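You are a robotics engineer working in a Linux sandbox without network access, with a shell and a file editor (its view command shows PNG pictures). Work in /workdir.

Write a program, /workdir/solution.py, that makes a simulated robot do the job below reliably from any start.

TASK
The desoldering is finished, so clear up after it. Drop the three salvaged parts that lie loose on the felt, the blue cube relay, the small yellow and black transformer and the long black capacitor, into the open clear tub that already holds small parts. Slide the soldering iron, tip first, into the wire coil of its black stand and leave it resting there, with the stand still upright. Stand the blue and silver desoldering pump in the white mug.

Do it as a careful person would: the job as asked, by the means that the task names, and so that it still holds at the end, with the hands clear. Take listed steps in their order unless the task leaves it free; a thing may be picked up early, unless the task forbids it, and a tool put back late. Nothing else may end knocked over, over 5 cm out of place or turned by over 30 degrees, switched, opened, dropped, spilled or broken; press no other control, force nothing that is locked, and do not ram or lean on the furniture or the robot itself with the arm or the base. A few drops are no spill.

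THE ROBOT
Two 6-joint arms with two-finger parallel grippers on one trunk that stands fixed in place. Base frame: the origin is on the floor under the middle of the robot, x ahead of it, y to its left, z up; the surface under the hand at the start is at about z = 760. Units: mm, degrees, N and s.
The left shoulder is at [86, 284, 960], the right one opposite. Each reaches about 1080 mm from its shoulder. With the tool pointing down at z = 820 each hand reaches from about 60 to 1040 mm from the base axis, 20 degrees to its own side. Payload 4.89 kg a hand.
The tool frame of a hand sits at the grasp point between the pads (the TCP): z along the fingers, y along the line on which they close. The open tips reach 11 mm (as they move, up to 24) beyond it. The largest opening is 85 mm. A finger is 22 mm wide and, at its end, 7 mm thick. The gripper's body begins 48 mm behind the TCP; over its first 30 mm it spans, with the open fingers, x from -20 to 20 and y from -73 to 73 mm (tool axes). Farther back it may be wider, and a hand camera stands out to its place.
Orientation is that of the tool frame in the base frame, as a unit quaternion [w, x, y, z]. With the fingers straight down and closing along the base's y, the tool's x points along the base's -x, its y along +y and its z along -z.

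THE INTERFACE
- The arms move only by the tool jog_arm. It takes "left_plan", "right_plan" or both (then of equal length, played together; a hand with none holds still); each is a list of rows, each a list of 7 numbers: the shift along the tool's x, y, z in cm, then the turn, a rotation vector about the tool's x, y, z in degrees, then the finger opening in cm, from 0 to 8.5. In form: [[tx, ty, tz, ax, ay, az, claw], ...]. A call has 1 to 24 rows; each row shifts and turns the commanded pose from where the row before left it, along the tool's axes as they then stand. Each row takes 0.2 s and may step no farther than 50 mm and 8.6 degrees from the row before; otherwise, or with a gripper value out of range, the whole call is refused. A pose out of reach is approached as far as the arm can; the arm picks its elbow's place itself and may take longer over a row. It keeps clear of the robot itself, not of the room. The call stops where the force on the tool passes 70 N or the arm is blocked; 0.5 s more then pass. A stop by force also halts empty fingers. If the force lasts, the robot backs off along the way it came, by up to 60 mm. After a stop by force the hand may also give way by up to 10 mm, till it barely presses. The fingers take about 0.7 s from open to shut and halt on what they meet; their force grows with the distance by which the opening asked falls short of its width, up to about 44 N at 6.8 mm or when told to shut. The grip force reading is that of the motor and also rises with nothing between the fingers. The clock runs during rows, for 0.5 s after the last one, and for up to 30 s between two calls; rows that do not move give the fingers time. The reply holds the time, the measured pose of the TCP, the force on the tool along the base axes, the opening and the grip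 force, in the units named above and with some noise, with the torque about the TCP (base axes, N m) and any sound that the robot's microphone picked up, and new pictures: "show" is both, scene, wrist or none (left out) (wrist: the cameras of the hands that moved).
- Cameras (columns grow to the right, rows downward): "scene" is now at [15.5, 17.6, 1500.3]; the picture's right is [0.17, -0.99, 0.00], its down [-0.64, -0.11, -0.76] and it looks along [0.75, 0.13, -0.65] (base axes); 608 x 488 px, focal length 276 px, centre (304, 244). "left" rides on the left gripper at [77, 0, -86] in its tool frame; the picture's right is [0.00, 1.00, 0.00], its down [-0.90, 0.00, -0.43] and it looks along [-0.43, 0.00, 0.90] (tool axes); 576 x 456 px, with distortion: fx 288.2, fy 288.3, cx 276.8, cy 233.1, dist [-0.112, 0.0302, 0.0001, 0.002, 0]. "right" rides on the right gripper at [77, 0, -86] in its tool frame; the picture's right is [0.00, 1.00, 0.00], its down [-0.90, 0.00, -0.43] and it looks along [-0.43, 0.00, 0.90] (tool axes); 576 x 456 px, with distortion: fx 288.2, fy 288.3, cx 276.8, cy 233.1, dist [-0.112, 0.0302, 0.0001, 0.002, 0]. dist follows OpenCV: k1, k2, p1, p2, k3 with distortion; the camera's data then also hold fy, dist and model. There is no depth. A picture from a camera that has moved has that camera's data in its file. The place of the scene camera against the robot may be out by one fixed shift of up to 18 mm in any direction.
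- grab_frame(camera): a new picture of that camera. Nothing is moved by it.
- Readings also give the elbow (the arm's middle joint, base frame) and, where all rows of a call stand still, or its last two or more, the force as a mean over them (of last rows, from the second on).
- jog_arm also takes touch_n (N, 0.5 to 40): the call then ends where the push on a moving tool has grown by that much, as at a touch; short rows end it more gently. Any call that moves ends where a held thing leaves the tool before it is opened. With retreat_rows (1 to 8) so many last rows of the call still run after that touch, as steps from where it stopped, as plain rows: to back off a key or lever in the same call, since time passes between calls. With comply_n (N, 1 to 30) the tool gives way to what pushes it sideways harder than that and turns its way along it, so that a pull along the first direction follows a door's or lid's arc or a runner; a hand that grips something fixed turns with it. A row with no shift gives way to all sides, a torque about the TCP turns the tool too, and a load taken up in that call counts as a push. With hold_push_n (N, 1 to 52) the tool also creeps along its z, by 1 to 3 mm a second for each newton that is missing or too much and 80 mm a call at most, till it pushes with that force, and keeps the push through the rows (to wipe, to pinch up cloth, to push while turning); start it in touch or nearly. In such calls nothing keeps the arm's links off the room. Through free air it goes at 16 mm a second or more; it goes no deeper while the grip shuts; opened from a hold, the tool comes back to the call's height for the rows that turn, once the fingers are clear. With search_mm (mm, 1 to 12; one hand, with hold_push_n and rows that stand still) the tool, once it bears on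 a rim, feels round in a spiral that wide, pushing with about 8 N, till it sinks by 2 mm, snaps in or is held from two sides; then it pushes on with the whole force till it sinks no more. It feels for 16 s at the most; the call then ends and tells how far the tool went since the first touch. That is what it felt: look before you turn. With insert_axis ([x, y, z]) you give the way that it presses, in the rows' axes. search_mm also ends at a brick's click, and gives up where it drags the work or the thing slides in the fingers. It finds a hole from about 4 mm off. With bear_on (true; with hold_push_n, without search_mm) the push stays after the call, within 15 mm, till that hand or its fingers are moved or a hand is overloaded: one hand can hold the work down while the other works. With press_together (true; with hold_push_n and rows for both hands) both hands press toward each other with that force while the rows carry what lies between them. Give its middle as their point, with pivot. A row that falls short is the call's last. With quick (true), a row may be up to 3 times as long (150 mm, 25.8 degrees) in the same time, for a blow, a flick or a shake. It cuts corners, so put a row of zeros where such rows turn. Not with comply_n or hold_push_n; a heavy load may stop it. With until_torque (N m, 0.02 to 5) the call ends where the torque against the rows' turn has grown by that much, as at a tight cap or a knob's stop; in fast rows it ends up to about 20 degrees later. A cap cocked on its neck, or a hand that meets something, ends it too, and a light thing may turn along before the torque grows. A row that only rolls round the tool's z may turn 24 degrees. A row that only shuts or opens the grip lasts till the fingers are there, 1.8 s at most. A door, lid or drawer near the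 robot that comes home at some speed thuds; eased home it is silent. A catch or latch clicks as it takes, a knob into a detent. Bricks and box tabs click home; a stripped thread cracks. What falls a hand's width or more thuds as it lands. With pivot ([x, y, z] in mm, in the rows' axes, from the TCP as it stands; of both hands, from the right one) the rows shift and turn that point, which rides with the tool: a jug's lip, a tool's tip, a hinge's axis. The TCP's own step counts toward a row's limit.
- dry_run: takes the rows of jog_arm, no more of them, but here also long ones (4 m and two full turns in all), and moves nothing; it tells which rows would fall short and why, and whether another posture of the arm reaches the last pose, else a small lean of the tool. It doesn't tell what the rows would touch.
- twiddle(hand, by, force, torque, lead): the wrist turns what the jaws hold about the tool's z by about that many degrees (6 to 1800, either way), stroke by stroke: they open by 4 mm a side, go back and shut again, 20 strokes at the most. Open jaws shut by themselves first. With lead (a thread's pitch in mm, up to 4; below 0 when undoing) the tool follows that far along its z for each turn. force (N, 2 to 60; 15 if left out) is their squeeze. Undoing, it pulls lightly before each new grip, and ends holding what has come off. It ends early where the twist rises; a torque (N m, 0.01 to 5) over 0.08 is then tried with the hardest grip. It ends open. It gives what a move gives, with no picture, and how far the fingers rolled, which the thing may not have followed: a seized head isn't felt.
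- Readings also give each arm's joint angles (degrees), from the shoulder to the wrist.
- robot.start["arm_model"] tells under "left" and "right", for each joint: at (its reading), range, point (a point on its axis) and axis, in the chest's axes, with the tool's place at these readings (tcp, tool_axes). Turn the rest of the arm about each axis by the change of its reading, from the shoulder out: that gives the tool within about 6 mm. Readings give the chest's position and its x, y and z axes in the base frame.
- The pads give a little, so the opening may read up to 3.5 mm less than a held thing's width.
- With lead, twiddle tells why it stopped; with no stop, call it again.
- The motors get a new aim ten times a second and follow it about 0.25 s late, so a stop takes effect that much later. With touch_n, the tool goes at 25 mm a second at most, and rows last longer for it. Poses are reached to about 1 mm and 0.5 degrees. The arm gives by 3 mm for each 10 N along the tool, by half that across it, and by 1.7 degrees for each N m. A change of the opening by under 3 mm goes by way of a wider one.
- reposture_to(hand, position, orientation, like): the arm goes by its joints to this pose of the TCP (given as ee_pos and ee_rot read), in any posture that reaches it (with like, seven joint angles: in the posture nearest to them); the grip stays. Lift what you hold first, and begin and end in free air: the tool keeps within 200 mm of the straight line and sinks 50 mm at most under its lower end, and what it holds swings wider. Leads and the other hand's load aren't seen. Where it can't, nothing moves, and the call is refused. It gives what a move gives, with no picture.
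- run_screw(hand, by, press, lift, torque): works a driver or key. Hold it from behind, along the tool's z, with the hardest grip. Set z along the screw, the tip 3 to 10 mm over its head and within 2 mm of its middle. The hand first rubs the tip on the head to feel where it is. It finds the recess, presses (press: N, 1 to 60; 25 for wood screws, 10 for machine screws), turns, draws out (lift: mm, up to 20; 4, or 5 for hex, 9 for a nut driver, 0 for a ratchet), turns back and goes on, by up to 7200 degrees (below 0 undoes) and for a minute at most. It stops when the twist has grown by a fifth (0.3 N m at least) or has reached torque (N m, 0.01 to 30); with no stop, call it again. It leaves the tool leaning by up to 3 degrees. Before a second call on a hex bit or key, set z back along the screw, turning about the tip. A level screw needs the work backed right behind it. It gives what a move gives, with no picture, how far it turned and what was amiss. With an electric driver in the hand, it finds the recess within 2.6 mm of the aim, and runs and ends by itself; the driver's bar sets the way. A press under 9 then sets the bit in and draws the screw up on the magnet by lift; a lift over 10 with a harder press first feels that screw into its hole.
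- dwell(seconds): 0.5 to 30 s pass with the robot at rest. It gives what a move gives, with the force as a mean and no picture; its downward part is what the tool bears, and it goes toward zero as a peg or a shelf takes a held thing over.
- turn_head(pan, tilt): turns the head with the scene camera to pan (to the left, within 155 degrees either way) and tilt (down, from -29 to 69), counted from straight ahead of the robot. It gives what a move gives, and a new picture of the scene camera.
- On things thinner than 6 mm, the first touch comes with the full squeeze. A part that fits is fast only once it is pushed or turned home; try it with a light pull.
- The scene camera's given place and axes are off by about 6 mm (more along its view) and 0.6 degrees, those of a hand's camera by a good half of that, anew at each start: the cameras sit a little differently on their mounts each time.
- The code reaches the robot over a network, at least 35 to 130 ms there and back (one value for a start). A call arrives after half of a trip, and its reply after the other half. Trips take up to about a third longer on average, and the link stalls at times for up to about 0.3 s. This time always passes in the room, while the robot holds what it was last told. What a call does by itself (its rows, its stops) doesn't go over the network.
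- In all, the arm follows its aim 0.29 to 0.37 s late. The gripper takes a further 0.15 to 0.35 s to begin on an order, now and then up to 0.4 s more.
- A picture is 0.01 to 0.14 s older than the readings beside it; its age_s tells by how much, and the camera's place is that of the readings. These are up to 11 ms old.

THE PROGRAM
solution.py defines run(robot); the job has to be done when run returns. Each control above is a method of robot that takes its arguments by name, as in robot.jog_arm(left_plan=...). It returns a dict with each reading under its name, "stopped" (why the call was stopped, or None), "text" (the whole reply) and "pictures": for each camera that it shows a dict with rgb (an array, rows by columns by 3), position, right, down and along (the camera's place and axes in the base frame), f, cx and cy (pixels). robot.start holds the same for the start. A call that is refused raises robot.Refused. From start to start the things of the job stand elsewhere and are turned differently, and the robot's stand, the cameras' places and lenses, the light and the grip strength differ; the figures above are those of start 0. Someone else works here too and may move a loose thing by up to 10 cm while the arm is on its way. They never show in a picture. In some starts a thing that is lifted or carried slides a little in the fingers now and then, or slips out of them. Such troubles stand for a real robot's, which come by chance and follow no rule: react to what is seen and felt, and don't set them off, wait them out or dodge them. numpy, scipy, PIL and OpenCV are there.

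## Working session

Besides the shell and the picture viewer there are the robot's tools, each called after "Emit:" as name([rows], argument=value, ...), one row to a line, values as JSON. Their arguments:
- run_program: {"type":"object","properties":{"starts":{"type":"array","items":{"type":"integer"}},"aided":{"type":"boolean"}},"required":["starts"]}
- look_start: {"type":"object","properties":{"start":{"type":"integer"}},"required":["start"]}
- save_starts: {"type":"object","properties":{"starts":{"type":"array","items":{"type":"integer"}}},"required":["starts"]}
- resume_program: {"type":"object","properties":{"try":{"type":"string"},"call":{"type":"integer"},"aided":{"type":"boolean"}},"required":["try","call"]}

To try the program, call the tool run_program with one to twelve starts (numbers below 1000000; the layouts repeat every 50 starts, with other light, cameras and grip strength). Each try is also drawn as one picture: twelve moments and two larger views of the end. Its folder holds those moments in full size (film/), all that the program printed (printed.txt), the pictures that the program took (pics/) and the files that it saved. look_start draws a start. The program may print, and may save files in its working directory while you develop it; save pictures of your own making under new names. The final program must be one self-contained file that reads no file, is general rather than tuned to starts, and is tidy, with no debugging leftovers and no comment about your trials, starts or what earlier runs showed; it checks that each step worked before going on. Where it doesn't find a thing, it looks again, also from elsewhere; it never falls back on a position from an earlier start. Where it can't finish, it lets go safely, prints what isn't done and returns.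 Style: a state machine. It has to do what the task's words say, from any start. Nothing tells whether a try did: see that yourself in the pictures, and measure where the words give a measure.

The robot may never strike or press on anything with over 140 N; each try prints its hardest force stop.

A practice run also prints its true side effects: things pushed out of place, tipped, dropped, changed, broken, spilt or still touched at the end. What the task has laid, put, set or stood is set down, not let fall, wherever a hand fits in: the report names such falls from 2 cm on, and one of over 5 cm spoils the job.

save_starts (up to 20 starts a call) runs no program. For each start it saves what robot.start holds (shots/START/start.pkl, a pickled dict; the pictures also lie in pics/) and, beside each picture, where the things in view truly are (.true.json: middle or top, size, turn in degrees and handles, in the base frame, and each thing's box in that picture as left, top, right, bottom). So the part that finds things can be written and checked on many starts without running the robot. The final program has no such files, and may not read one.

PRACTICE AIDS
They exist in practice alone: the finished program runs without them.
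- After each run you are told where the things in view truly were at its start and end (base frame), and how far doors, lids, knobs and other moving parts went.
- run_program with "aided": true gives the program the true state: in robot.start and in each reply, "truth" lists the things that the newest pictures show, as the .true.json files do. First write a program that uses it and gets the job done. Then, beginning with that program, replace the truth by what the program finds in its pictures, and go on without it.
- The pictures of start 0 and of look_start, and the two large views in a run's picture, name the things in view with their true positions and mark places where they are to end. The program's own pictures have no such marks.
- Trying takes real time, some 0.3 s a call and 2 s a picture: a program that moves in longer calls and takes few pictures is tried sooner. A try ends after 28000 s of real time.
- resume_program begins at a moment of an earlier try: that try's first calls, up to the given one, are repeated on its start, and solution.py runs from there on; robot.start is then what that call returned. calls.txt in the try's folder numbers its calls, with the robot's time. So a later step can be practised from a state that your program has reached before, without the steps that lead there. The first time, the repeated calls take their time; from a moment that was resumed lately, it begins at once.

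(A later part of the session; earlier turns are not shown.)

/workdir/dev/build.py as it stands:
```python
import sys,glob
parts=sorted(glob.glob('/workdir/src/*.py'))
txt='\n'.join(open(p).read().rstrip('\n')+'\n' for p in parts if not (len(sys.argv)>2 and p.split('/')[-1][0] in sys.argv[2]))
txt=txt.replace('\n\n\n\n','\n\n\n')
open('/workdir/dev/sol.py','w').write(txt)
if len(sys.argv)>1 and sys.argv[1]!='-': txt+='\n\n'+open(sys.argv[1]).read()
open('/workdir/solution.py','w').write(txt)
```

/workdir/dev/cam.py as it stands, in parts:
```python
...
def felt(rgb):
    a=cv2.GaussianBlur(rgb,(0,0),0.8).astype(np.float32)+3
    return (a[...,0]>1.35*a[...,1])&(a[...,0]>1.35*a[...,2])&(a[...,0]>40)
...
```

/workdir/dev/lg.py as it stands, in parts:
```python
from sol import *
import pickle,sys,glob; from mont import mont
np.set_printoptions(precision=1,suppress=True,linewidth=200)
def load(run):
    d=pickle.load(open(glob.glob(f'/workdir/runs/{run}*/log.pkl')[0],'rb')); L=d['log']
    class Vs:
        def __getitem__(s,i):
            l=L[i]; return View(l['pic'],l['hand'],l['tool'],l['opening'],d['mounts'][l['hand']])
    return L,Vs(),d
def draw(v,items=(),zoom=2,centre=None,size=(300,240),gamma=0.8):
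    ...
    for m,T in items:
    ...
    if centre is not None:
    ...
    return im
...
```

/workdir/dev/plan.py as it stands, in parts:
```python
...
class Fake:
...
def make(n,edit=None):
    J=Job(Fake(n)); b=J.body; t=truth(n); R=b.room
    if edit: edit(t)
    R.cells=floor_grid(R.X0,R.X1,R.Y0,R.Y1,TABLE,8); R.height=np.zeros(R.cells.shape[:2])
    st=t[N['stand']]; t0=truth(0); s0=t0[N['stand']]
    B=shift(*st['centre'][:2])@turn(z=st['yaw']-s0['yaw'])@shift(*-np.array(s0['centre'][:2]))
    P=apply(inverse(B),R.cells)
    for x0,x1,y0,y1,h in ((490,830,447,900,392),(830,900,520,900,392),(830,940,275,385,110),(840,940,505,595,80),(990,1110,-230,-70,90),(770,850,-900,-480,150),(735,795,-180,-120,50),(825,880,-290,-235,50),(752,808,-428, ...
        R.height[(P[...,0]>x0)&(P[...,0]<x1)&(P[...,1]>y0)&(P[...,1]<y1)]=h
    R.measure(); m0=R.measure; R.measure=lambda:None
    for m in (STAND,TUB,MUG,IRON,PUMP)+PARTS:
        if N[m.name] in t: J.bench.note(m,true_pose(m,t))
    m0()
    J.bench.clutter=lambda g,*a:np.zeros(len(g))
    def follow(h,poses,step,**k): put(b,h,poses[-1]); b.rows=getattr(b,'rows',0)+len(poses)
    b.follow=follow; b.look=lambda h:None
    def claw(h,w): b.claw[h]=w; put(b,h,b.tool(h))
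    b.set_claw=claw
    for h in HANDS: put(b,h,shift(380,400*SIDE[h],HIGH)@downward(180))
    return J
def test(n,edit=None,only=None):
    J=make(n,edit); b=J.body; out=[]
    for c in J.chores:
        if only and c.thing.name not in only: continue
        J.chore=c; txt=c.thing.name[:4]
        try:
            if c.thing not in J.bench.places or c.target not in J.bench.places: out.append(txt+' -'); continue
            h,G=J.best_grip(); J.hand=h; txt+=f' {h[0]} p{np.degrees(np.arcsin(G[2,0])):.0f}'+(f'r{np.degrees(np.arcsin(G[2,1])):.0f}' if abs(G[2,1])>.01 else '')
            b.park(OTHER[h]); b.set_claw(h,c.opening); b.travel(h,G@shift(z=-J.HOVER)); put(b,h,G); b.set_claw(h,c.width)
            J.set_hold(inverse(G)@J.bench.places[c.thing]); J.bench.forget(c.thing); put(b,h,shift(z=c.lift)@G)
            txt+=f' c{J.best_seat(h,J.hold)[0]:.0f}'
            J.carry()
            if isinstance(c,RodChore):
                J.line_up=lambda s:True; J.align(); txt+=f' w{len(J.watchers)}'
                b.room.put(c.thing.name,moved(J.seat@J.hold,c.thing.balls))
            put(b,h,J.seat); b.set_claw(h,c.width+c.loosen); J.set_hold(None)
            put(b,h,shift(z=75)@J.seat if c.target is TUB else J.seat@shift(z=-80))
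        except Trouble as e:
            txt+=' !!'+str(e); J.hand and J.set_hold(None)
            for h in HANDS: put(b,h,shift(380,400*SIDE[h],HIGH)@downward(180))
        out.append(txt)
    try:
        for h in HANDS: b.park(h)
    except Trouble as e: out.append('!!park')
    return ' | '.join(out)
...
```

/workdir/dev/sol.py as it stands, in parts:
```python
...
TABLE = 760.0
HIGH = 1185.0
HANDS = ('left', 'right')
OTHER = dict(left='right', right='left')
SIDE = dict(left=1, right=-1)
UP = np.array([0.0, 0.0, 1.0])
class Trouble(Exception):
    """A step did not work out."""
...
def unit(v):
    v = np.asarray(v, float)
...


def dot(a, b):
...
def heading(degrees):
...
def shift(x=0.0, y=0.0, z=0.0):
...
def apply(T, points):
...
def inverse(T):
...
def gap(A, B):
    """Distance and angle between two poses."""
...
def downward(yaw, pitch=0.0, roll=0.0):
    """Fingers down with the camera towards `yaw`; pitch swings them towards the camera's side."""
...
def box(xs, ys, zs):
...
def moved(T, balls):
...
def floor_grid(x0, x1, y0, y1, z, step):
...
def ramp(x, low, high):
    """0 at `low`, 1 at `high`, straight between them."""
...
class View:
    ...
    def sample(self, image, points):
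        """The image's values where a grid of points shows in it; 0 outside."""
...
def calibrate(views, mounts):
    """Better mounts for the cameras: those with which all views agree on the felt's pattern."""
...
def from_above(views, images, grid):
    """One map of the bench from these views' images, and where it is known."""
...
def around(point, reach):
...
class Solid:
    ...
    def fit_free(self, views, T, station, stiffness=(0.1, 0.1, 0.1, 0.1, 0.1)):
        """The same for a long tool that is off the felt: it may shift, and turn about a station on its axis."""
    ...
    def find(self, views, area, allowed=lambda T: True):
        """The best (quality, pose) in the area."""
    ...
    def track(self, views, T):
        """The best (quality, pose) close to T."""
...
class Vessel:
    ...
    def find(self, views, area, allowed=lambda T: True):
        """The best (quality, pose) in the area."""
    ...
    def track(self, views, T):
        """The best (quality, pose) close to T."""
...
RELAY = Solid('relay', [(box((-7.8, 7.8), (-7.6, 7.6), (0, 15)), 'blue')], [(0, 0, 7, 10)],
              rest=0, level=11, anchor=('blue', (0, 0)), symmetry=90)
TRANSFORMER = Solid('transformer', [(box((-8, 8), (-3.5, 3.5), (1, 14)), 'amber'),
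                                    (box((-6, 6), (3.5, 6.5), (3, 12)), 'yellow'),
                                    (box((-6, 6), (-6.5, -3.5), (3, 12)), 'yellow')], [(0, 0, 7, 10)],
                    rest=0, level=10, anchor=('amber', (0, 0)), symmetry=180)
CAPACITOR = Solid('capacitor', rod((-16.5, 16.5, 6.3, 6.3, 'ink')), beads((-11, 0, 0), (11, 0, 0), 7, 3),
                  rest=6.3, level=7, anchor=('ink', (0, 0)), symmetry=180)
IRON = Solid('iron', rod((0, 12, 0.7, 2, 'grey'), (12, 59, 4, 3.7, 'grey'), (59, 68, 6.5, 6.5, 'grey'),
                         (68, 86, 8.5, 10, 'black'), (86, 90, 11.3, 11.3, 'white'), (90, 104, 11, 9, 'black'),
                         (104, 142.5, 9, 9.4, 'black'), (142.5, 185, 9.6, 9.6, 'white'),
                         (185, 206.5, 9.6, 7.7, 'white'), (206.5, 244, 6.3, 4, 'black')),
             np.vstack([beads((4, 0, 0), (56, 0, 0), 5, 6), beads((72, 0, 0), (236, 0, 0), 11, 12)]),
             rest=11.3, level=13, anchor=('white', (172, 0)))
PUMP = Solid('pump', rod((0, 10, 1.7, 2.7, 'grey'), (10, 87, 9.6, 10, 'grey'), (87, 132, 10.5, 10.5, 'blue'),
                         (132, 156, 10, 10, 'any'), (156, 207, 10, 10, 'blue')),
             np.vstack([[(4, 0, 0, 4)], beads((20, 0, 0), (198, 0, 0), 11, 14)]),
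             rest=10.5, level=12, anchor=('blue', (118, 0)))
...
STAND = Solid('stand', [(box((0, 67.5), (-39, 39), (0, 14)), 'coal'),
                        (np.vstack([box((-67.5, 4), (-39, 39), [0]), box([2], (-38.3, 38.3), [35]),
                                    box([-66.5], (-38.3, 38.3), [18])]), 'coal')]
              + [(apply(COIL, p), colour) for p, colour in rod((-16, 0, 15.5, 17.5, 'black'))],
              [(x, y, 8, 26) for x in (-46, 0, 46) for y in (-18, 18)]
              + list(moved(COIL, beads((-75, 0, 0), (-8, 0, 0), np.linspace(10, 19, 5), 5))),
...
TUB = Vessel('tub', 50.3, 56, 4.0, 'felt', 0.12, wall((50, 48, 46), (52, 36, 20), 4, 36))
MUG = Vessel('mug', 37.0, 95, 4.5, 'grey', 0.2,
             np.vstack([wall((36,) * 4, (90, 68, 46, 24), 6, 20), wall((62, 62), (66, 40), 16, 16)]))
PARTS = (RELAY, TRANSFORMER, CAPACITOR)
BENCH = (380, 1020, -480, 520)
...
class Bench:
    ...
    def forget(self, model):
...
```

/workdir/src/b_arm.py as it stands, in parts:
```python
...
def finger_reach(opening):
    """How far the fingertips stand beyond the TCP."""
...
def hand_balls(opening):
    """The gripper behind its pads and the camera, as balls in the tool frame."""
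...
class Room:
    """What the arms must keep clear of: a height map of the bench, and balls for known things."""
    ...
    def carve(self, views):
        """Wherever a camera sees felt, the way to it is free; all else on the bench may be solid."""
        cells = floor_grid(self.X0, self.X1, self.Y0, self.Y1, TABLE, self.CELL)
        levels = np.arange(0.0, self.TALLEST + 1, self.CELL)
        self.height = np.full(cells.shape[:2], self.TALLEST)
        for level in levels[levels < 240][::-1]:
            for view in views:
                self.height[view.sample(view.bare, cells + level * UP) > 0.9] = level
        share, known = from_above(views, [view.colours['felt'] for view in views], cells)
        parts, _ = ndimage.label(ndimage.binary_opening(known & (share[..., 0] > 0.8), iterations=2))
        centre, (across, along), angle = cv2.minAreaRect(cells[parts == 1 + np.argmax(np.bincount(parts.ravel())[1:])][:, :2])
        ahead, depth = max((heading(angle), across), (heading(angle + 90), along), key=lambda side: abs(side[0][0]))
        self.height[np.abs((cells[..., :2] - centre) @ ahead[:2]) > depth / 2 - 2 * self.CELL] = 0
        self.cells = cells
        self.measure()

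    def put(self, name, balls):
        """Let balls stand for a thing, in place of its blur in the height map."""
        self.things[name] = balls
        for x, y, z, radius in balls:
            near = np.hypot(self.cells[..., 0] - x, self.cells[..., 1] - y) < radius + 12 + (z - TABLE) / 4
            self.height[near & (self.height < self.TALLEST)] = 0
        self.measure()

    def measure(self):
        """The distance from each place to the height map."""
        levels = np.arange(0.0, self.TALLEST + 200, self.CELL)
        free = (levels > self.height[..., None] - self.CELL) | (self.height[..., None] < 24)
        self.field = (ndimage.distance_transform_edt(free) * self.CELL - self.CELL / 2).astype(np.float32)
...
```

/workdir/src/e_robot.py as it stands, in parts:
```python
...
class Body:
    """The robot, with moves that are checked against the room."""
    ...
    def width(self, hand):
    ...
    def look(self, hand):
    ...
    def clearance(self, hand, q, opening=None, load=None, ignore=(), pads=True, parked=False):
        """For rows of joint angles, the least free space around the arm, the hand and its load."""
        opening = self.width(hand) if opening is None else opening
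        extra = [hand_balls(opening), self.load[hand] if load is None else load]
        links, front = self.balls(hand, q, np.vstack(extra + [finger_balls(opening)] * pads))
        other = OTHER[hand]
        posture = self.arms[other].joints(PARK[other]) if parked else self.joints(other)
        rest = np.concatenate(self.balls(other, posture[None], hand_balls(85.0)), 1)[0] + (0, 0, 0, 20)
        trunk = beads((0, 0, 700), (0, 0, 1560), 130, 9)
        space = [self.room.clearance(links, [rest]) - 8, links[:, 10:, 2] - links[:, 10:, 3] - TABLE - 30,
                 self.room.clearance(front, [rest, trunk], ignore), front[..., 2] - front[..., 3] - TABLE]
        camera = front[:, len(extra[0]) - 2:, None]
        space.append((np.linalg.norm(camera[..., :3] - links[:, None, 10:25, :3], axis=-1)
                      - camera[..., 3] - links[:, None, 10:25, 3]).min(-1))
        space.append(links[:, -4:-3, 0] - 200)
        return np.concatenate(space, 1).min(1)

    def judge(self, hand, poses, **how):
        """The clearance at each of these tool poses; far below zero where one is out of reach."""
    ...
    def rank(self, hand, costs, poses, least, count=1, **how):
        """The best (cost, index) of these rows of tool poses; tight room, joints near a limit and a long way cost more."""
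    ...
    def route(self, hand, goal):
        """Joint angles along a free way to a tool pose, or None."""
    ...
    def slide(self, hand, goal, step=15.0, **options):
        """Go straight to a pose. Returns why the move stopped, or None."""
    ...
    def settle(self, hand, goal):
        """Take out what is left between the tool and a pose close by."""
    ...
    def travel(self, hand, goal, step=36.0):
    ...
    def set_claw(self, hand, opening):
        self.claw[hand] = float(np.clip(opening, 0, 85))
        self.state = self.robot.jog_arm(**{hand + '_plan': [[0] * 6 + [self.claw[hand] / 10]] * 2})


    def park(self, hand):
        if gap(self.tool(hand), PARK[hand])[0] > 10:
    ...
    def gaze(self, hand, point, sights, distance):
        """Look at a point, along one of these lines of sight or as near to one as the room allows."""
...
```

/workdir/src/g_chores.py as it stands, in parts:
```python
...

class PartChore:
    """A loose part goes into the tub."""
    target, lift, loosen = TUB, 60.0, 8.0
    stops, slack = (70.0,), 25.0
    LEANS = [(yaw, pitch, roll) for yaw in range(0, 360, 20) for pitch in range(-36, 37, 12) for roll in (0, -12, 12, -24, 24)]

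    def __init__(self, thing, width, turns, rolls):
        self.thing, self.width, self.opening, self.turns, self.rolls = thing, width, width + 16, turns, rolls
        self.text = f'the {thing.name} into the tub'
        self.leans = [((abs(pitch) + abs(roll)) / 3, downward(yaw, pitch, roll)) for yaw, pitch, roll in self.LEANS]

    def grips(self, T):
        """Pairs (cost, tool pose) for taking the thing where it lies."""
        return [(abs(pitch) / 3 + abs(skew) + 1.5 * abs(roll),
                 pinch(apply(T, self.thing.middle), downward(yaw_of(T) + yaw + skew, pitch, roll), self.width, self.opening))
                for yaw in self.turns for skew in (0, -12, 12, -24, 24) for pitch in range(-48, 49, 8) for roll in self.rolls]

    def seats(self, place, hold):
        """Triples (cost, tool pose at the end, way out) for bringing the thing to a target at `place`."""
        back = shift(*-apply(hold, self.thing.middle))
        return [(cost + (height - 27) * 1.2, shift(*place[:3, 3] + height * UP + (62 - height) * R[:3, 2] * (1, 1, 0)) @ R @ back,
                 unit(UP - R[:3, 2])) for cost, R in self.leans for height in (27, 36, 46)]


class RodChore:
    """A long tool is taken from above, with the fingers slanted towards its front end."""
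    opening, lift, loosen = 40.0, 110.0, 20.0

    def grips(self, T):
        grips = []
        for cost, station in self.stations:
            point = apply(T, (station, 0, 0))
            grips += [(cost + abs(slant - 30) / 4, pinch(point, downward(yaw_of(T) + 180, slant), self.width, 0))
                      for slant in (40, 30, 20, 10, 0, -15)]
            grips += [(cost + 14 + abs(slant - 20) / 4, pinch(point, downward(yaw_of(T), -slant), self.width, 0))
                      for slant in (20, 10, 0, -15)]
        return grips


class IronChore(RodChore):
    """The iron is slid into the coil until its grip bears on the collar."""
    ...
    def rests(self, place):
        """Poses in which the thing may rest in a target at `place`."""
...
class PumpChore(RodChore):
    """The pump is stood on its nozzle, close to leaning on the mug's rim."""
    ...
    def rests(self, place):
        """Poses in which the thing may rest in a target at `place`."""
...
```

```bash
cd /workdir && cat > src/f_bench.py <<'EOF'

class Bench:
    """Where the things were last known to be, and the looking that finds them."""

    def __init__(self, body):
        self.body, self.places, self.sure, self.views = body, {}, set(), []

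    def note(self, model, T):
        self.places[model] = T
        self.sure.add(model)
        self.body.room.put(model.name, moved(T, model.balls))

    def take(self, model):
        """The thing has left its place in a hand."""
        self.sure.discard(model)
        self.body.room.things.pop(model.name, None)

    def tour(self, views):
        """Pictures of the whole bench: first from above all that may stand there, then from close by."""
        body = self.body
        for hand in HANDS:
            body.park(hand)
        for hand, side in SIDE.items():
            for T in (shift(790, side * 190, HIGH) @ downward(side * -45, 18),
                      shift(480, side * 250, HIGH) @ downward(180, 8)):
                body.travel(hand, T)
                views.append(body.look(hand))
            body.park(hand)
        if body.room.field is None:
            body.room.carve(views)
        for hand, side in SIDE.items():
            for x, y, yaw, pitch in ((600, 60, -90, -10), (700, -20, 90, 15)):
                poses = [shift(x - back, side * (y - over), 960 + up) @ downward(side * yaw, pitch)
                         for up in (0, 40, 80, 150) for over in (0, 60, 120) for back in (0, 80)]
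                for k in np.flatnonzero(body.judge(hand, poses) > 25)[:1]:
                    body.travel(hand, poses[k])
                    views.append(body.look(hand))
            body.park(hand)
        return views

    def survey(self, models):
        """Map the bench and find these things on it. The first survey also calibrates the cameras."""
        body, first = self.body, not self.views
        self.views = self.tour([body.look(hand) for hand in HANDS if first])
        if first:
            body.mounts = calibrate(self.views, body.mounts)
        body.room.carve(self.views)
        for model in models:
            self.search(model, self.views, BENCH)

    def vacant(self, model, T):
        """Whether a small part at T would be neither in a vessel nor a piece of a larger thing."""
        point = apply(T, model.middle)[:2]
        for other in self.sure - set(PARTS) if model in PARTS else ():
            place = self.places[other]
            balls = moved(place, other.balls) if isinstance(other, Solid) else np.r_[place[:3, 3], other.radius][None]
            if (np.linalg.norm(balls[:, :2] - point, axis=1) < balls[:, 3] + 3).any():
                return False
        return True

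    def search(self, model, views, area, strictness=1.0):
        """Find a thing in an area (x0, x1, y0, y1). Returns whether the views show it there."""
        quality, T = model.find(views, area, lambda T: self.vacant(model, T))
        self.sure.discard(model)
        if quality >= strictness * model.least:
            self.note(model, T)
        return model in self.sure

    def update(self, model, views):
        """Take a thing's place from new views, which may show it moved. Returns whether they show it."""
        quality, T = model.track(views, self.places[model])
        if quality >= 1.5 * model.least:
            self.note(model, T)
            return True
        return self.search(model, views, around(apply(self.places[model], model.middle), 130))

    def glances(self, model, hands):
        """Ever more views of a thing's last place, from above and from the sides."""
        body, views = self.body, []
        point = np.r_[apply(self.places[model], model.middle)[:2], TABLE + 30]
        for hand in hands:
            if not len(body.load[OTHER[hand]]):
                body.park(OTHER[hand])
            for sight in (-UP, heading(50) - 1.5 * UP, heading(-50) - 1.5 * UP):
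                for view in body.gaze(hand, point, [sight], 240):
                    views.append(view)
                    self.views.append(view)
                    yield views

    def locate(self, model, hands):
        """Make sure of a thing: about its last place, then with free hands all over the bench."""
        if model not in self.sure and model in self.places:
            area = around(apply(self.places[model], model.middle), 200)
            any(self.search(model, views, area) for views in self.glances(model, hands))
        if model not in self.sure and not any(len(load) for load in self.body.load.values()):
            self.survey([model])
        if model not in self.sure:
            raise Trouble(f'the {model.name} was not found')

    def clutter(self, grips, width, opening):
        """For each grip, the share of the felt under the fingers that something else covers."""
        z = finger_reach(opening)
        ys = np.linspace(width / 2 + 5, opening / 2 + 9, 6)
        spots = np.array([apply(G, box(np.linspace(-13, 13, 7), np.r_[ys, -ys], [z])) for G in grips])
        spots[..., 2] = TABLE + 3
        covered, known = 0, 1e-9
        for view in self.views:
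            weight = view.sample(view.seen, spots) * (200 / np.linalg.norm(view.eye - spots[0, 0])) ** 4
            covered, known = covered + weight * view.sample(view.colours['any'], spots), known + weight
        return ramp(covered / known, 0.3, 0.7).mean(1)
EOF
cat > src/h_job.py <<'EOF'

# ---------------------------------------------------------------- the state machine

class Job:
    """Each state is a method that does one step, checks it and returns the next state.

    begin -> choose -> approach -> grasp -> carry -> align -> lower -> release -> verify -> choose
    ... -> inspect -> finish. A step that fails leads to recover, and on to relocate or set_down.
    """
    HOVER, TRIES = 85.0, 7

    def __init__(self, robot):
        self.robot, self.body = robot, Body(robot)
        self.bench = Bench(self.body)
        self.chores = [PartChore(RELAY, 16.0, (0, 90, 180, 270), (0, -8, 8, -16, 16)),
                       PartChore(TRANSFORMER, 15.0, (0, 90, 180, 270), (0, -8, 8)),
                       PartChore(CAPACITOR, 12.5, (0, 180), (0, -8, 8)), IronChore(), PumpChore()]
        self.done, self.setbacks, self.inspected = set(), {chore: 0 for chore in self.chores}, False
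        self.chore, self.hand, self.watchers = self.chores[0], 'left', []
        self.grip = self.hold = self.seat = self.way_out = None

    def run(self):
        state = self.begin
        while state:
            try:
                state = state()
            except (Trouble, self.robot.Refused) as trouble:
                print(f'{state.__name__}: {trouble}')
                state = None if state == self.finish else self.recover

    # -- planning

    def best_seat(self, hand, hold):
        """The best (cost, tool pose, way out) at the target for a thing held like this, or None."""
        chore = self.chore
        seats = chore.seats(self.bench.places[chore.target], hold)
        poses = [[shift(*chore.stops[0] * out) @ T, T] for _, T, out in seats]
        for cost, k in self.body.rank(hand, [seat[0] for seat in seats], poses, 1.0, opening=chore.width + chore.loosen,
                                      load=np.zeros((0, 4)), ignore=[chore.thing.name], parked=True):
            return cost, *seats[k][1:]
        return None

    def best_grip(self):
        """The best (hand, tool pose) for taking the thing, with its target in mind."""
        chore = self.chore
        place = self.bench.places[chore.thing]
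        costs, grips = zip(*chore.grips(place))
        costs = costs + 80 * self.bench.clutter(grips, chore.width, chore.opening)
        poses = [[G @ shift(z=-self.HOVER), G, shift(z=chore.lift) @ G] for G in grips]
        options = []
        for hand in HANDS:
            for cost, k in self.body.rank(hand, costs, poses, 1.0, 20 if isinstance(chore, RodChore) else 1,
                                          opening=chore.opening, pads=False, ignore=[chore.thing.name], parked=True):
                seat = self.best_seat(hand, inverse(grips[k]) @ place)
                if seat:
                    options.append((cost + seat[0], hand, k))
        if not options:
            raise Trouble(f'no room to take the {chore.thing.name}')
        _, hand, k = min(options)
        return hand, grips[k]

    # -- what is in the hand

    def holding(self):
        return self.hold is not None and self.body.width(self.hand) > self.chore.width / 2

    def check_hold(self):
        if not self.holding():
            raise Trouble(f'the {self.chore.thing.name} is not in the hand')

    def set_hold(self, hold):
        self.hold = hold
        self.body.load[self.hand] = np.zeros((0, 4)) if hold is None else moved(hold, self.chore.thing.balls)

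    def measure_hold(self, views):
        """Take from the pictures how a long tool lies in the fingers now."""
        tool, thing = self.body.tool(self.hand), self.chore.thing
        T = thing.fit_free(views, tool @ self.hold, apply(inverse(self.hold), (0, 0, 20))[0], (0.1, 4, 1, 0.3, 6))
        self.set_hold(inverse(tool) @ T)
        return thing.quality(views, T, alone=False)

    def let_go(self):
        """Open the fingers just clear of the thing, and remember where it left them."""
        body, hand = self.body, self.hand
        if self.hold is not None:
            self.bench.places[self.chore.thing] = body.tool(hand) @ self.hold
        self.set_hold(None)
        body.set_claw(hand, max(body.width(hand), self.chore.width) + self.chore.loosen)

    def lay_down(self):
        """Lower the thing until it bears on something, and leave it there."""
        body, hand = self.body, self.hand
        balls = moved(body.tool(hand), body.load[hand])
        body.slide(hand, shift(z=TABLE - 4 - np.min(balls[:, 2] - balls[:, 3])) @ body.tool(hand), 4, touch_n=3)
        self.let_go()
        body.slide(hand, body.tool(hand) @ shift(z=-60))

    # -- checks by eye

    def line_up(self, stop):
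        """Look at the target and the thing, and correct until they are in line. False if that takes a new plan."""
        body, chore, hand = self.body, self.chore, self.hand
        for _ in range(4):
            views = [body.look(watcher) for watcher in self.watchers]
            self.check_hold()
            if isinstance(chore, RodChore):
                self.measure_hold(views)
            if not self.bench.update(chore.target, views):
                return False
            _, self.seat, self.way_out = min(chore.seats(self.bench.places[chore.target], self.hold),
                                             key=lambda seat: sum(gap(seat[1], self.seat)))
            goal = shift(*stop * self.way_out) @ self.seat
            distance, angle = gap(body.tool(hand), goal)
            if distance > 25 or angle > 15:
                return False
            body.settle(hand, goal)
            if distance < 5 and angle < 3 or chore.target is TUB:
                return True
        return False

    def resting(self, views):
        """Whether the views show the target upright, and the thing in it or else gone from the felt."""
        chore, thing = self.chore, self.chore.thing
        if not self.bench.update(chore.target, views):
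            return False
        place = self.bench.places[chore.target]
        if chore.target is TUB:
            return not self.bench.search(thing, views, around(place[:3, 3], 200), strictness=1.5)
        expected = max(chore.rests(place), key=lambda T: thing.quality(views, T, alone=False))
        T = thing.fit_free(views, expected, 90, (1, 1, 1, 1, 1))
        if thing.quality(views, T, alone=False) < 0.45 or gap(T, expected)[0] > 25:
            return False
        self.bench.note(thing, T)
        return True

    def confirmed(self):
        """Whether the thing is seen to rest in its target, from one side or another."""
        return any(self.resting(views) for views in self.bench.glances(self.chore.target, [self.hand, OTHER[self.hand]]))

    # -- states

    def begin(self):
        for hand in HANDS:
            T = self.body.tool(hand)
            self.body.slide(hand, shift(z=max(HIGH - T[2, 3], 1)) @ T, 36)
        self.bench.survey((STAND, TUB, MUG, IRON, PUMP) + PARTS)
        return self.choose

    def choose(self):
        left = [c for c in self.chores if c not in self.done and self.setbacks[c] < self.TRIES]
        if not left:
            return self.finish if self.inspected else self.inspect
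        self.chore = left[0]
        return self.approach if {self.chore.thing, self.chore.target} <= self.bench.sure else self.relocate

    def approach(self):
        """Hover over the thing, and follow it until the view from there agrees with the plan."""
        body, chore = self.body, self.chore
        for looks in range(6):
            hand, self.grip = self.best_grip()
            hover = self.grip @ shift(z=-self.HOVER)
            distance, angle = gap(body.tool(hand), hover)
            if looks and hand == self.hand and distance < 25 and angle < 25:
                body.slide(hand, hover)
                return self.grasp
            self.hand = hand
            body.park(OTHER[hand])
            body.set_claw(hand, chore.opening)
            body.travel(hand, hover)
            self.bench.views.append(body.look(hand))
            if not self.bench.update(chore.thing, self.bench.views[-1:]):
                raise Trouble(f'the {chore.thing.name} is no longer there')
        raise Trouble(f'the {chore.thing.name} does not stay in one place')

    def grasp(self):
        body, chore, hand = self.body, self.chore, self.hand
        place = self.bench.places[chore.thing]
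        hold = inverse(self.grip) @ place
        for height, options in ((32, {}), (0, dict(step=5, touch_n=4))):
            if body.slide(hand, place @ inverse(hold) @ shift(z=-height), **options):
                raise Trouble(f'the fingers met something on the way to the {chore.thing.name}')
            quality, seen = chore.thing.track([body.look(hand)], place)
            if quality < chore.thing.least or gap(seen, place)[0] > 6:
                raise Trouble(f'the {chore.thing.name} has moved')
            place = seen
        body.settle(hand, place @ inverse(hold))
        body.set_claw(hand, 0)
        if abs(body.width(hand) - chore.width) > 6:
            raise Trouble(f'the fingers did not close on the {chore.thing.name}')
        self.set_hold(inverse(body.tool(hand)) @ place)
        self.bench.take(chore.thing)
        if body.slide(hand, shift(z=chore.lift) @ body.tool(hand)):
            raise Trouble(f'the {chore.thing.name} did not come up')
        self.check_hold()
        return self.carry

    def carry(self):
        """Bring the thing before its target."""
        self.body.park(OTHER[self.hand])
        seat = self.best_seat(self.hand, self.hold)
        if not seat:
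            raise Trouble(f'no room at the {self.chore.target.name}')
        _, self.seat, self.way_out = seat
        self.body.travel(self.hand, shift(*self.chore.stops[0] * self.way_out) @ self.seat, 24)
        self.check_hold()
        return self.align

    def align(self):
        """Have the free hand watch a long tool from the side, and line the thing up before its target."""
        body, chore, hand = self.body, self.chore, self.hand
        self.watchers = [hand]
        if isinstance(chore, RodChore):
            across = unit(np.cross(self.seat[:3, 2] if chore.target is MUG else self.way_out, UP))
            if body.gaze(OTHER[hand], apply(body.tool(hand) @ self.hold, (0, 0, 0)),
                         [across - 0.7 * UP, -across - 0.7 * UP], 170):
                self.watchers.append(OTHER[hand])
        if not self.line_up(chore.stops[0]):
            raise Trouble(f'the {chore.thing.name} is not in line with the {chore.target.name}')
        return self.lower

    def lower(self):
        """Go in by feel, looking again on the way where the fit is close."""
        body, chore, hand = self.body, self.chore, self.hand
        start = body.tool(hand)[:3, 3]
        met = None
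        for stop in chore.stops[1:]:
            met = met or body.slide(hand, shift(*stop * self.way_out) @ self.seat, 5, touch_n=3) or not self.line_up(stop)
        met = met or body.slide(hand, shift(*14 * self.way_out) @ self.seat, 5, touch_n=3)
        if not met:
            body.slide(hand, shift(*(0 if chore.target is TUB else -6) * self.way_out) @ self.seat, 1.5, touch_n=2.2)
        self.check_hold()
        T = body.tool(hand)
        short = dot(T[:3, 3] - self.seat[:3, 3], self.way_out)
        if short > chore.slack:
            body.slide(hand, shift(*dot(start - T[:3, 3], self.way_out) * self.way_out) @ T)
            raise Trouble(f'the {chore.thing.name} stuck {short:.0f} mm short')
        return self.release

    def release(self):
        body, chore, hand = self.body, self.chore, self.hand
        self.let_go()
        T = body.tool(hand)
        if isinstance(chore, RodChore):
            body.room.put(chore.thing.name, moved(self.bench.places[chore.thing], chore.thing.balls))
        if body.slide(hand, shift(*chore.stops[0] * self.way_out) @ T if chore.target is TUB else T @ shift(z=-80)):
            raise Trouble(f'the hand did not come clear of the {chore.thing.name}')
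        return self.verify

    def verify(self):
        if not self.resting([self.body.look(watcher) for watcher in self.watchers]):
            raise Trouble(f'the {self.chore.thing.name} is not seen in the {self.chore.target.name}')
        self.done.add(self.chore)
        return self.choose

    def recover(self):
        """Count the setback. Go on with what is in the hand, or free the hand and doubt the thing's place."""
        body, chore, hand = self.body, self.chore, self.hand
        self.setbacks[chore] += 1
        if self.setbacks[chore] > self.TRIES + 2:
            return self.finish
        if self.holding():
            afresh = self.setbacks[chore] % 4 == 0 or self.setbacks[chore] >= self.TRIES
            return self.set_down if afresh else self.relocate
        self.let_go()
        if body.judge(hand, [body.tool(hand)])[0] < 40:
            body.slide(hand, body.tool(hand) @ shift(z=-60))
        self.bench.sure.discard(chore.thing)
        return self.choose

    def relocate(self):
        """Look again for whichever of the thing and its target is in doubt."""
        chore, bench, hands = self.chore, self.bench, [self.hand, OTHER[self.hand]]
        bench.locate(chore.target, hands[::-1] if self.holding() else hands)
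        if self.holding():
            return self.carry
        if chore.thing in bench.places and chore.over_target(bench.places) and self.confirmed():
            self.done.add(chore)
            return self.choose
        bench.locate(chore.thing, hands)
        return self.approach

    def set_down(self):
        """Put the thing back where it was taken, or below the hand if there is no way there."""
        above = shift(z=50) @ self.bench.places[self.chore.thing] @ inverse(self.hold)
        if self.body.route(self.hand, above) is not None:
            self.body.travel(self.hand, above, 24)
        self.lay_down()
        return self.choose

    def inspect(self):
        """A last look at the long tools, which later work may have disturbed."""
        self.inspected = True
        for self.chore in [c for c in self.chores if c in self.done and isinstance(c, RodChore)]:
            if not self.confirmed():
                self.done.remove(self.chore)
                self.bench.sure.discard(self.chore.thing)
        return self.choose

    def finish(self):
        for chore in self.chores:
            if chore not in self.done:
                print('Not done:', chore.text)
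        if self.holding():
            self.lay_down()
        for hand in HANDS:
            self.body.park(hand)
        return None


def run(robot):
    Job(robot).run()
EOF
python - <<'EOF'
p='/workdir/src/g_chores.py'; s=open(p).read()
s=s.replace('''class PartChore:
    """A loose part goes into the tub."""
    target, lift, loosen = TUB, 60.0, 8.0
''','''class Chore:
    """One thing and its target."""

    def over_target(self, places):
        """Whether the thing was last known to be at or over its target."""
        return np.linalg.norm((apply(places[self.thing], self.thing.middle) - places[self.target][:3, 3])[:2]) < self.spread


class PartChore(Chore):
    """A loose part goes into the tub."""
    target, spread, lift, loosen = TUB, 50.0, 60.0, 8.0
''')
s=s.replace('''class RodChore:
    """A long tool is taken from above, with the fingers slanted towards its front end."""
    opening, lift, loosen = 40.0, 110.0, 20.0
''','''class RodChore(Chore):
    """A long tool is taken from above, with the fingers slanted towards its front end."""
    opening, spread, lift, loosen = 40.0, 160.0, 110.0, 20.0
''')
open(p,'w').write(s)
p='/workdir/src/e_robot.py'; s=open(p).read()
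s=s.replace('''        rest = np.concatenate(self.balls(other, posture[None], hand_balls(85.0)), 1)[0] + (0, 0, 0, 20)
''','''        rest = self.balls(other, posture[None], np.vstack([hand_balls(85.0), self.load[other]]))
        rest = np.concatenate(rest, 1)[0] + (0, 0, 0, 20)
''')
s=s.replace("[[0] * 6 + [self.claw[hand] / 10]] * 2})\n\n\n","[[0] * 6 + [self.claw[hand] / 10]] * 2})\n\n")
open(p,'w').write(s)
p='/workdir/src/b_arm.py'; s=open(p).read()
s=s.replace('''        self.cells = cells
        self.measure()

    def put(self, name, balls):
        """Let balls stand for a thing, in place of its blur in the height map."""
        self.things[name] = balls
        for x, y, z, radius in balls:
            near = np.hypot(self.cells[..., 0] - x, self.cells[..., 1] - y) < radius + 12 + (z - TABLE) / 4
            self.height[near & (self.height < self.TALLEST)] = 0
        self.measure()

    def measure(self):
        """The distance from each place to the height map."""
        levels''','''        self.cells = cells
        self.measure(self.things.values())

    def put(self, name, balls):
        """Let balls stand for a thing."""
        self.things[name] = balls
        self.measure([balls])

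    def measure(self, things):
        """The distance from each place to the height map, once the blur of these things is taken out of it."""
        before = self.height.copy()
        for x, y, z, radius in itertools.chain(*things):
            near = np.hypot(self.cells[..., 0] - x, self.cells[..., 1] - y) < radius + 12 + (z - TABLE) / 4
            self.height[near & (self.height < self.TALLEST)] = 0
        levels''')
s=s.replace("        before = self.height.copy()\n","")
open(p,'w').write(s)
p='/workdir/dev/plan.py'; s=open(p).read()
s=s.replace("R.measure(); m0=R.measure; R.measure=lambda:None","m0=R.measure; R.measure=lambda *a:None").replace("    m0()\n","    m0(R.things.values())\n").replace("J.bench.forget(","J.bench.take(")
open(p,'w').write(s)
EOF
python dev/build.py dev/trace.py && python -c "
import sys; sys.path.insert(0,'dev'); import sol" && cd dev && time python plan.py 0 1
```

```text
0 rela l p-8 c6 | tran l p0 c5 | capa l p0 c3 | iron l p0 c4 w2 | pump l p0 c3 w2
1 rela l p0 c7 | tran l p0 c5 | capa l p-16 c1 | iron l p0 c4 w2 | pump l p10 c4 w2
real	0m8.889s
user	0m9.540s
sys	0m5.114s
```

Emit:
run_program(starts=[0,2], aided=true)

```text
start 0: the program crashed; ended at 37 s after 16 calls; force stops 0; side effects: none; picture: runs/014_start0/film.png
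truly, at the start (base frame, mm): small yellow transformer middle [620.0, 230.0, 768.0], turned -90.0 degrees; clear parts tub middle [710.0, 212.0, 788.0], turned -28.0 degrees; blue relay middle [558.0, 350.0, 767.0], turned 83.0 degrees; long black capacitor middle [520.0, 220.0, 766.0], turned -90.0 degrees; soldering iron middle [612.0, -232.0, 771.0], turned 0.0 degrees; iron stand coil top [746.0, 23.0, 803.0], turned -117.0 degrees; blue desoldering pump middle [579.0, 121.0, 770.0], turned -1.0 degrees; mug middle [926.0, 190.0, 807.0], turned -136.0 degrees; soldering iron stand middle [749.0, 8.0, 818.0], turned -117.0 degrees; black speaker cabinet middle [661.0, 577.0, 945.0], turned -90.0 degrees; rosin lump middle [618.0, 350.0, 764.0], turned -90.0 degrees; desoldering pump release button middle [574.0, 121.0, 784.0], slid to -0.0 (shut 0.0, open 3.0); desoldering pump plunger middle [615.0, 120.0, 774.0], slid to 45.0 (shut 0.0, open 48.0); soldering iron heat dial middle [669.0, -232.0, 780.0], turned to 150.0 degrees (shut 0.0, open 250.0); brass wool middle [765.0, -150.0, 781.0], slid to -0.0 (shut 0.0, open 14.0); brass wool tip cleaner middle [765.0, -150.0, 775.0], turned -90.0 degrees
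truly, at the end (base frame, mm): small yellow transformer middle [620.0, 230.0, 768.0], turned -90.0 degrees; clear parts tub middle [710.0, 212.0, 788.0], turned -28.0 degrees; blue relay middle [558.0, 350.0, 767.0], turned 83.0 degrees; long black capacitor middle [520.0, 220.0, 766.0], turned -90.0 degrees; soldering iron middle [612.0, -232.0, 771.0], turned 0.0 degrees; iron stand coil top [746.0, 23.0, 803.0], turned -117.0 degrees; blue desoldering pump middle [579.0, 121.0, 770.0], turned -1.0 degrees; mug middle [926.0, 190.0, 807.0], turned -136.0 degrees; soldering iron stand middle [749.0, 8.0, 818.0], turned -117.0 degrees; black speaker cabinet middle [661.0, 577.0, 945.0], turned -90.0 degrees; penlight battery middle [500.0, -420.0, 767.0], turned -90.0 degrees; penlight battery middle [540.0, -420.0, 767.0], turned -82.0 degrees
truly, parts that move: desoldering pump release button slides from 0 (shut) to 3 (open) mm: -0 at the start, -0 to -0 on the way, -0 at the end; desoldering pump plunger slides from 0 (shut) to 48 (open) mm: 45 at the start, 45 to 45 on the way, 45 at the end; soldering iron heat dial turns from 0 (shut) to 250 (open) degrees: 150 at the start, 150 to 150 on the way, 150 at the end; brass wool slides from 0 (shut) to 14 (open) mm: -0 at the start, -0 to -0 on the way, -0 at the end
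Traceback (most recent call last):
  File "solution.py", line 1436, in run
    exec(open('/workdir/dev/hook.py').read(),globals(),dict(job=job)); job.run()
                                                                       ~~~~~~~^^
  File "solution.py", line 1086, in run
    state = state()
  File "solution.py", line 1428, in g
    try: return f(s)
                ~^^^
  File "solution.py", line 1206, in begin
    self.bench.survey((STAND, TUB, MUG, IRON, PUMP) + PARTS)
    ~~~~~~~~~~~~~~~~~^^^^^^^^^^^^^^^^^^^^^^^^^^^^^^^^^^^^^^^
  File "solution.py", line 904, in survey
    self.views = self.tour([body.look(hand) for hand in HANDS if first])
                 ~~~~~~~~~^^^^^^^^^^^^^^^^^^^^^^^^^^^^^^^^^^^^^^^^^^^^^^
  File "solution.py", line 890, in tour
    body.room.carve(views)
    ~~~~~~~~~~~~~~~^^^^^^^
  File "solution.py", line 219, in carve
    centre, (across, along), angle = cv2.minAreaRect(cells[parts == 1 + np.argmax(np.bincount(parts.ravel())[1:])][:, :2])
                                     ~~~~~~~~~~~~~~~^^^^^^^^^^^^^^^^^^^^^^^^^^^^^^^^^^^^^^^^^^^^^^^^^^^^^^^^^^^^^^^^^^^^^^
cv2.error: OpenCV(4.12.0) /io/opencv/modules/imgproc/src/convhull.cpp:143: error: (-215:Assertion failed) total >= 0 && (depth == CV_32F || depth == CV_32S) in function 'convexHull'

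start 2: the program crashed; ended at 35 s after 16 calls; force stops 0; side effects: none; picture: runs/014_start2/film.png
truly, at the start (base frame, mm): small yellow transformer middle [570.0, 180.0, 768.0], turned -90.0 degrees; clear parts tub middle [675.0, 311.0, 788.0], turned -131.0 degrees; blue relay middle [702.0, 114.0, 767.0], turned -38.0 degrees; long black capacitor middle [470.0, 170.0, 766.0], turned -90.0 degrees; soldering iron middle [435.0, -155.0, 771.0], turned -91.0 degrees; iron stand coil top [696.0, -27.0, 803.0], turned -117.0 degrees; blue desoldering pump middle [529.0, 71.0, 770.0], turned -1.0 degrees; mug middle [819.0, 135.0, 807.0], turned -60.0 degrees; soldering iron stand middle [699.0, -42.0, 818.0], turned -117.0 degrees; black speaker cabinet middle [611.0, 527.0, 945.0], turned -90.0 degrees; soldering iron heat dial middle [434.0, -212.0, 780.0], turned to 150.0 degrees (shut 0.0, open 250.0); brass wool middle [715.0, -200.0, 781.0], slid to -0.0 (shut 0.0, open 14.0); rosin lump middle [568.0, 300.0, 764.0], turned -90.0 degrees; brass wool tip cleaner middle [715.0, -200.0, 775.0], turned -90.0 degrees; soldering iron cord middle [571.0, -338.0, 766.0]; desoldering pump release button middle [524.0, 71.0, 784.0], slid to -0.0 (shut 0.0, open 3.0)
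truly, at the end (base frame, mm): small yellow transformer middle [570.0, 180.0, 768.0], turned -90.0 degrees; clear parts tub middle [675.0, 311.0, 788.0], turned -131.0 degrees; blue relay middle [702.0, 114.0, 767.0], turned -38.0 degrees; long black capacitor middle [470.0, 170.0, 766.0], turned -90.0 degrees; soldering iron middle [435.0, -155.0, 771.0], turned -91.0 degrees; iron stand coil top [696.0, -27.0, 803.0], turned -117.0 degrees; blue desoldering pump middle [529.0, 71.0, 770.0], turned -1.0 degrees; mug middle [819.0, 135.0, 807.0], turned -60.0 degrees; soldering iron stand middle [699.0, -42.0, 818.0], turned -117.0 degrees; black speaker cabinet middle [611.0, 527.0, 945.0], turned -90.0 degrees; penlight battery middle [450.0, -470.0, 767.0], turned -90.0 degrees; penlight battery middle [490.0, -470.0, 767.0], turned -82.0 degrees; soldering iron heat dial middle [434.0, -212.0, 780.0], turned to 150.0 degrees (shut 0.0, open 250.0)
truly, parts that move: soldering iron heat dial turns from 0 (shut) to 250 (open) degrees: 150 at the start, 150 to 150 on the way, 150 at the end; brass wool slides from 0 (shut) to 14 (open) mm: -0 at the start, -0 to -0 on the way, -0 at the end; desoldering pump release button slides from 0 (shut) to 3 (open) mm: -0 at the start, -0 to -0 on the way, -0 at the end; desoldering pump plunger slides from 0 (shut) to 48 (open) mm: 45 at the start, 45 to 45 on the way, 45 at the end
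Traceback (most recent call last):
  File "solution.py", line 1436, in run
    exec(open('/workdir/dev/hook.py').read(),globals(),dict(job=job)); job.run()
                                                                       ~~~~~~~^^
  File "solution.py", line 1086, in run
    state = state()
  File "solution.py", line 1428, in g
    try: return f(s)
                ~^^^
  File "solution.py", line 1206, in begin
    self.bench.survey((STAND, TUB, MUG, IRON, PUMP) + PARTS)
    ~~~~~~~~~~~~~~~~~^^^^^^^^^^^^^^^^^^^^^^^^^^^^^^^^^^^^^^^
  File "solution.py", line 904, in survey
    self.views = self.tour([body.look(hand) for hand in HANDS if first])
                 ~~~~~~~~~^^^^^^^^^^^^^^^^^^^^^^^^^^^^^^^^^^^^^^^^^^^^^^
  File "solution.py", line 890, in tour
    body.room.carve(views)
    ~~~~~~~~~~~~~~~^^^^^^^
  File "solution.py", line 219, in carve
    centre, (across, along), angle = cv2.minAreaRect(cells[parts == 1 + np.argmax(np.bincount(parts.ravel())[1:])][:, :2])
                                     ~~~~~~~~~~~~~~~^^^^^^^^^^^^^^^^^^^^^^^^^^^^^^^^^^^^^^^^^^^^^^^^^^^^^^^^^^^^^^^^^^^^^^
cv2.error: OpenCV(4.12.0) /io/opencv/modules/imgproc/src/convhull.cpp:143: error: (-215:Assertion failed) total >= 0 && (depth == CV_32F || depth == CV_32S) in function 'convexHull'
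```

```bash
cd /workdir && python - <<'EOF'
p='/workdir/src/b_arm.py'; s=open(p).read()
s=s.replace('''        centre, (across, along), angle = cv2.minAreaRect(cells[parts == 1 + np.argmax(np.bincount(parts.ravel())[1:])][:, :2])
''','''        felt = cells[parts == 1 + np.argmax(np.bincount(parts.ravel())[1:])]
        centre, (across, along), angle = cv2.minAreaRect(felt[:, :2].copy())
''')
open(p,'w').write(s)
EOF
python dev/build.py dev/trace.py && cat dev/hm.py && cat > dev/hm.py <<'EOF'
from lg import *
ims=[]
for r in sys.argv[1:]:
    L,V,d=load(r); vs=[V[i] for i,l in enumerate(L) if l['tag']=='begin']
    R=Room(); R.carve(vs)
    h=R.height[::-1,::-1]; im=cv2.applyColorMap((np.sqrt(h/392)*255).astype(np.uint8),cv2.COLORMAP_JET)
    rgb,_=from_above(vs,[v.rgb[...,::-1].copy() for v in vs],floor_grid(R.X0,R.X1,R.Y0,R.Y1,TABLE,8/3))
    a=cv2.resize(im,None,fx=3,fy=3,interpolation=0); b=cv2.resize(rgb[::-1,::-1].astype(np.uint8),a.shape[1::-1])
    ims.append(np.hstack([a,b]))
cv2.imwrite('/workdir/view/a.png',np.vstack(ims))
EOF
cd dev && python hm.py 013_start0 013_start1
```

```text
from lg import *
def hm(h):
    h=h[::-1,::-1]; im=cv2.applyColorMap(np.clip(h*255/200,0,255).astype(np.uint8),cv2.COLORMAP_JET); im[h==0]=0; im[h==Room.TALLEST]=255
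    return cv2.resize(im,None,fx=3,fy=3,interpolation=cv2.INTER_NEAREST)
if __name__=='__main__': mont([hm(load(r)[2]['height']) for r in sys.argv[1:]],'../view/a.png',2,labels=sys.argv[1:])
```

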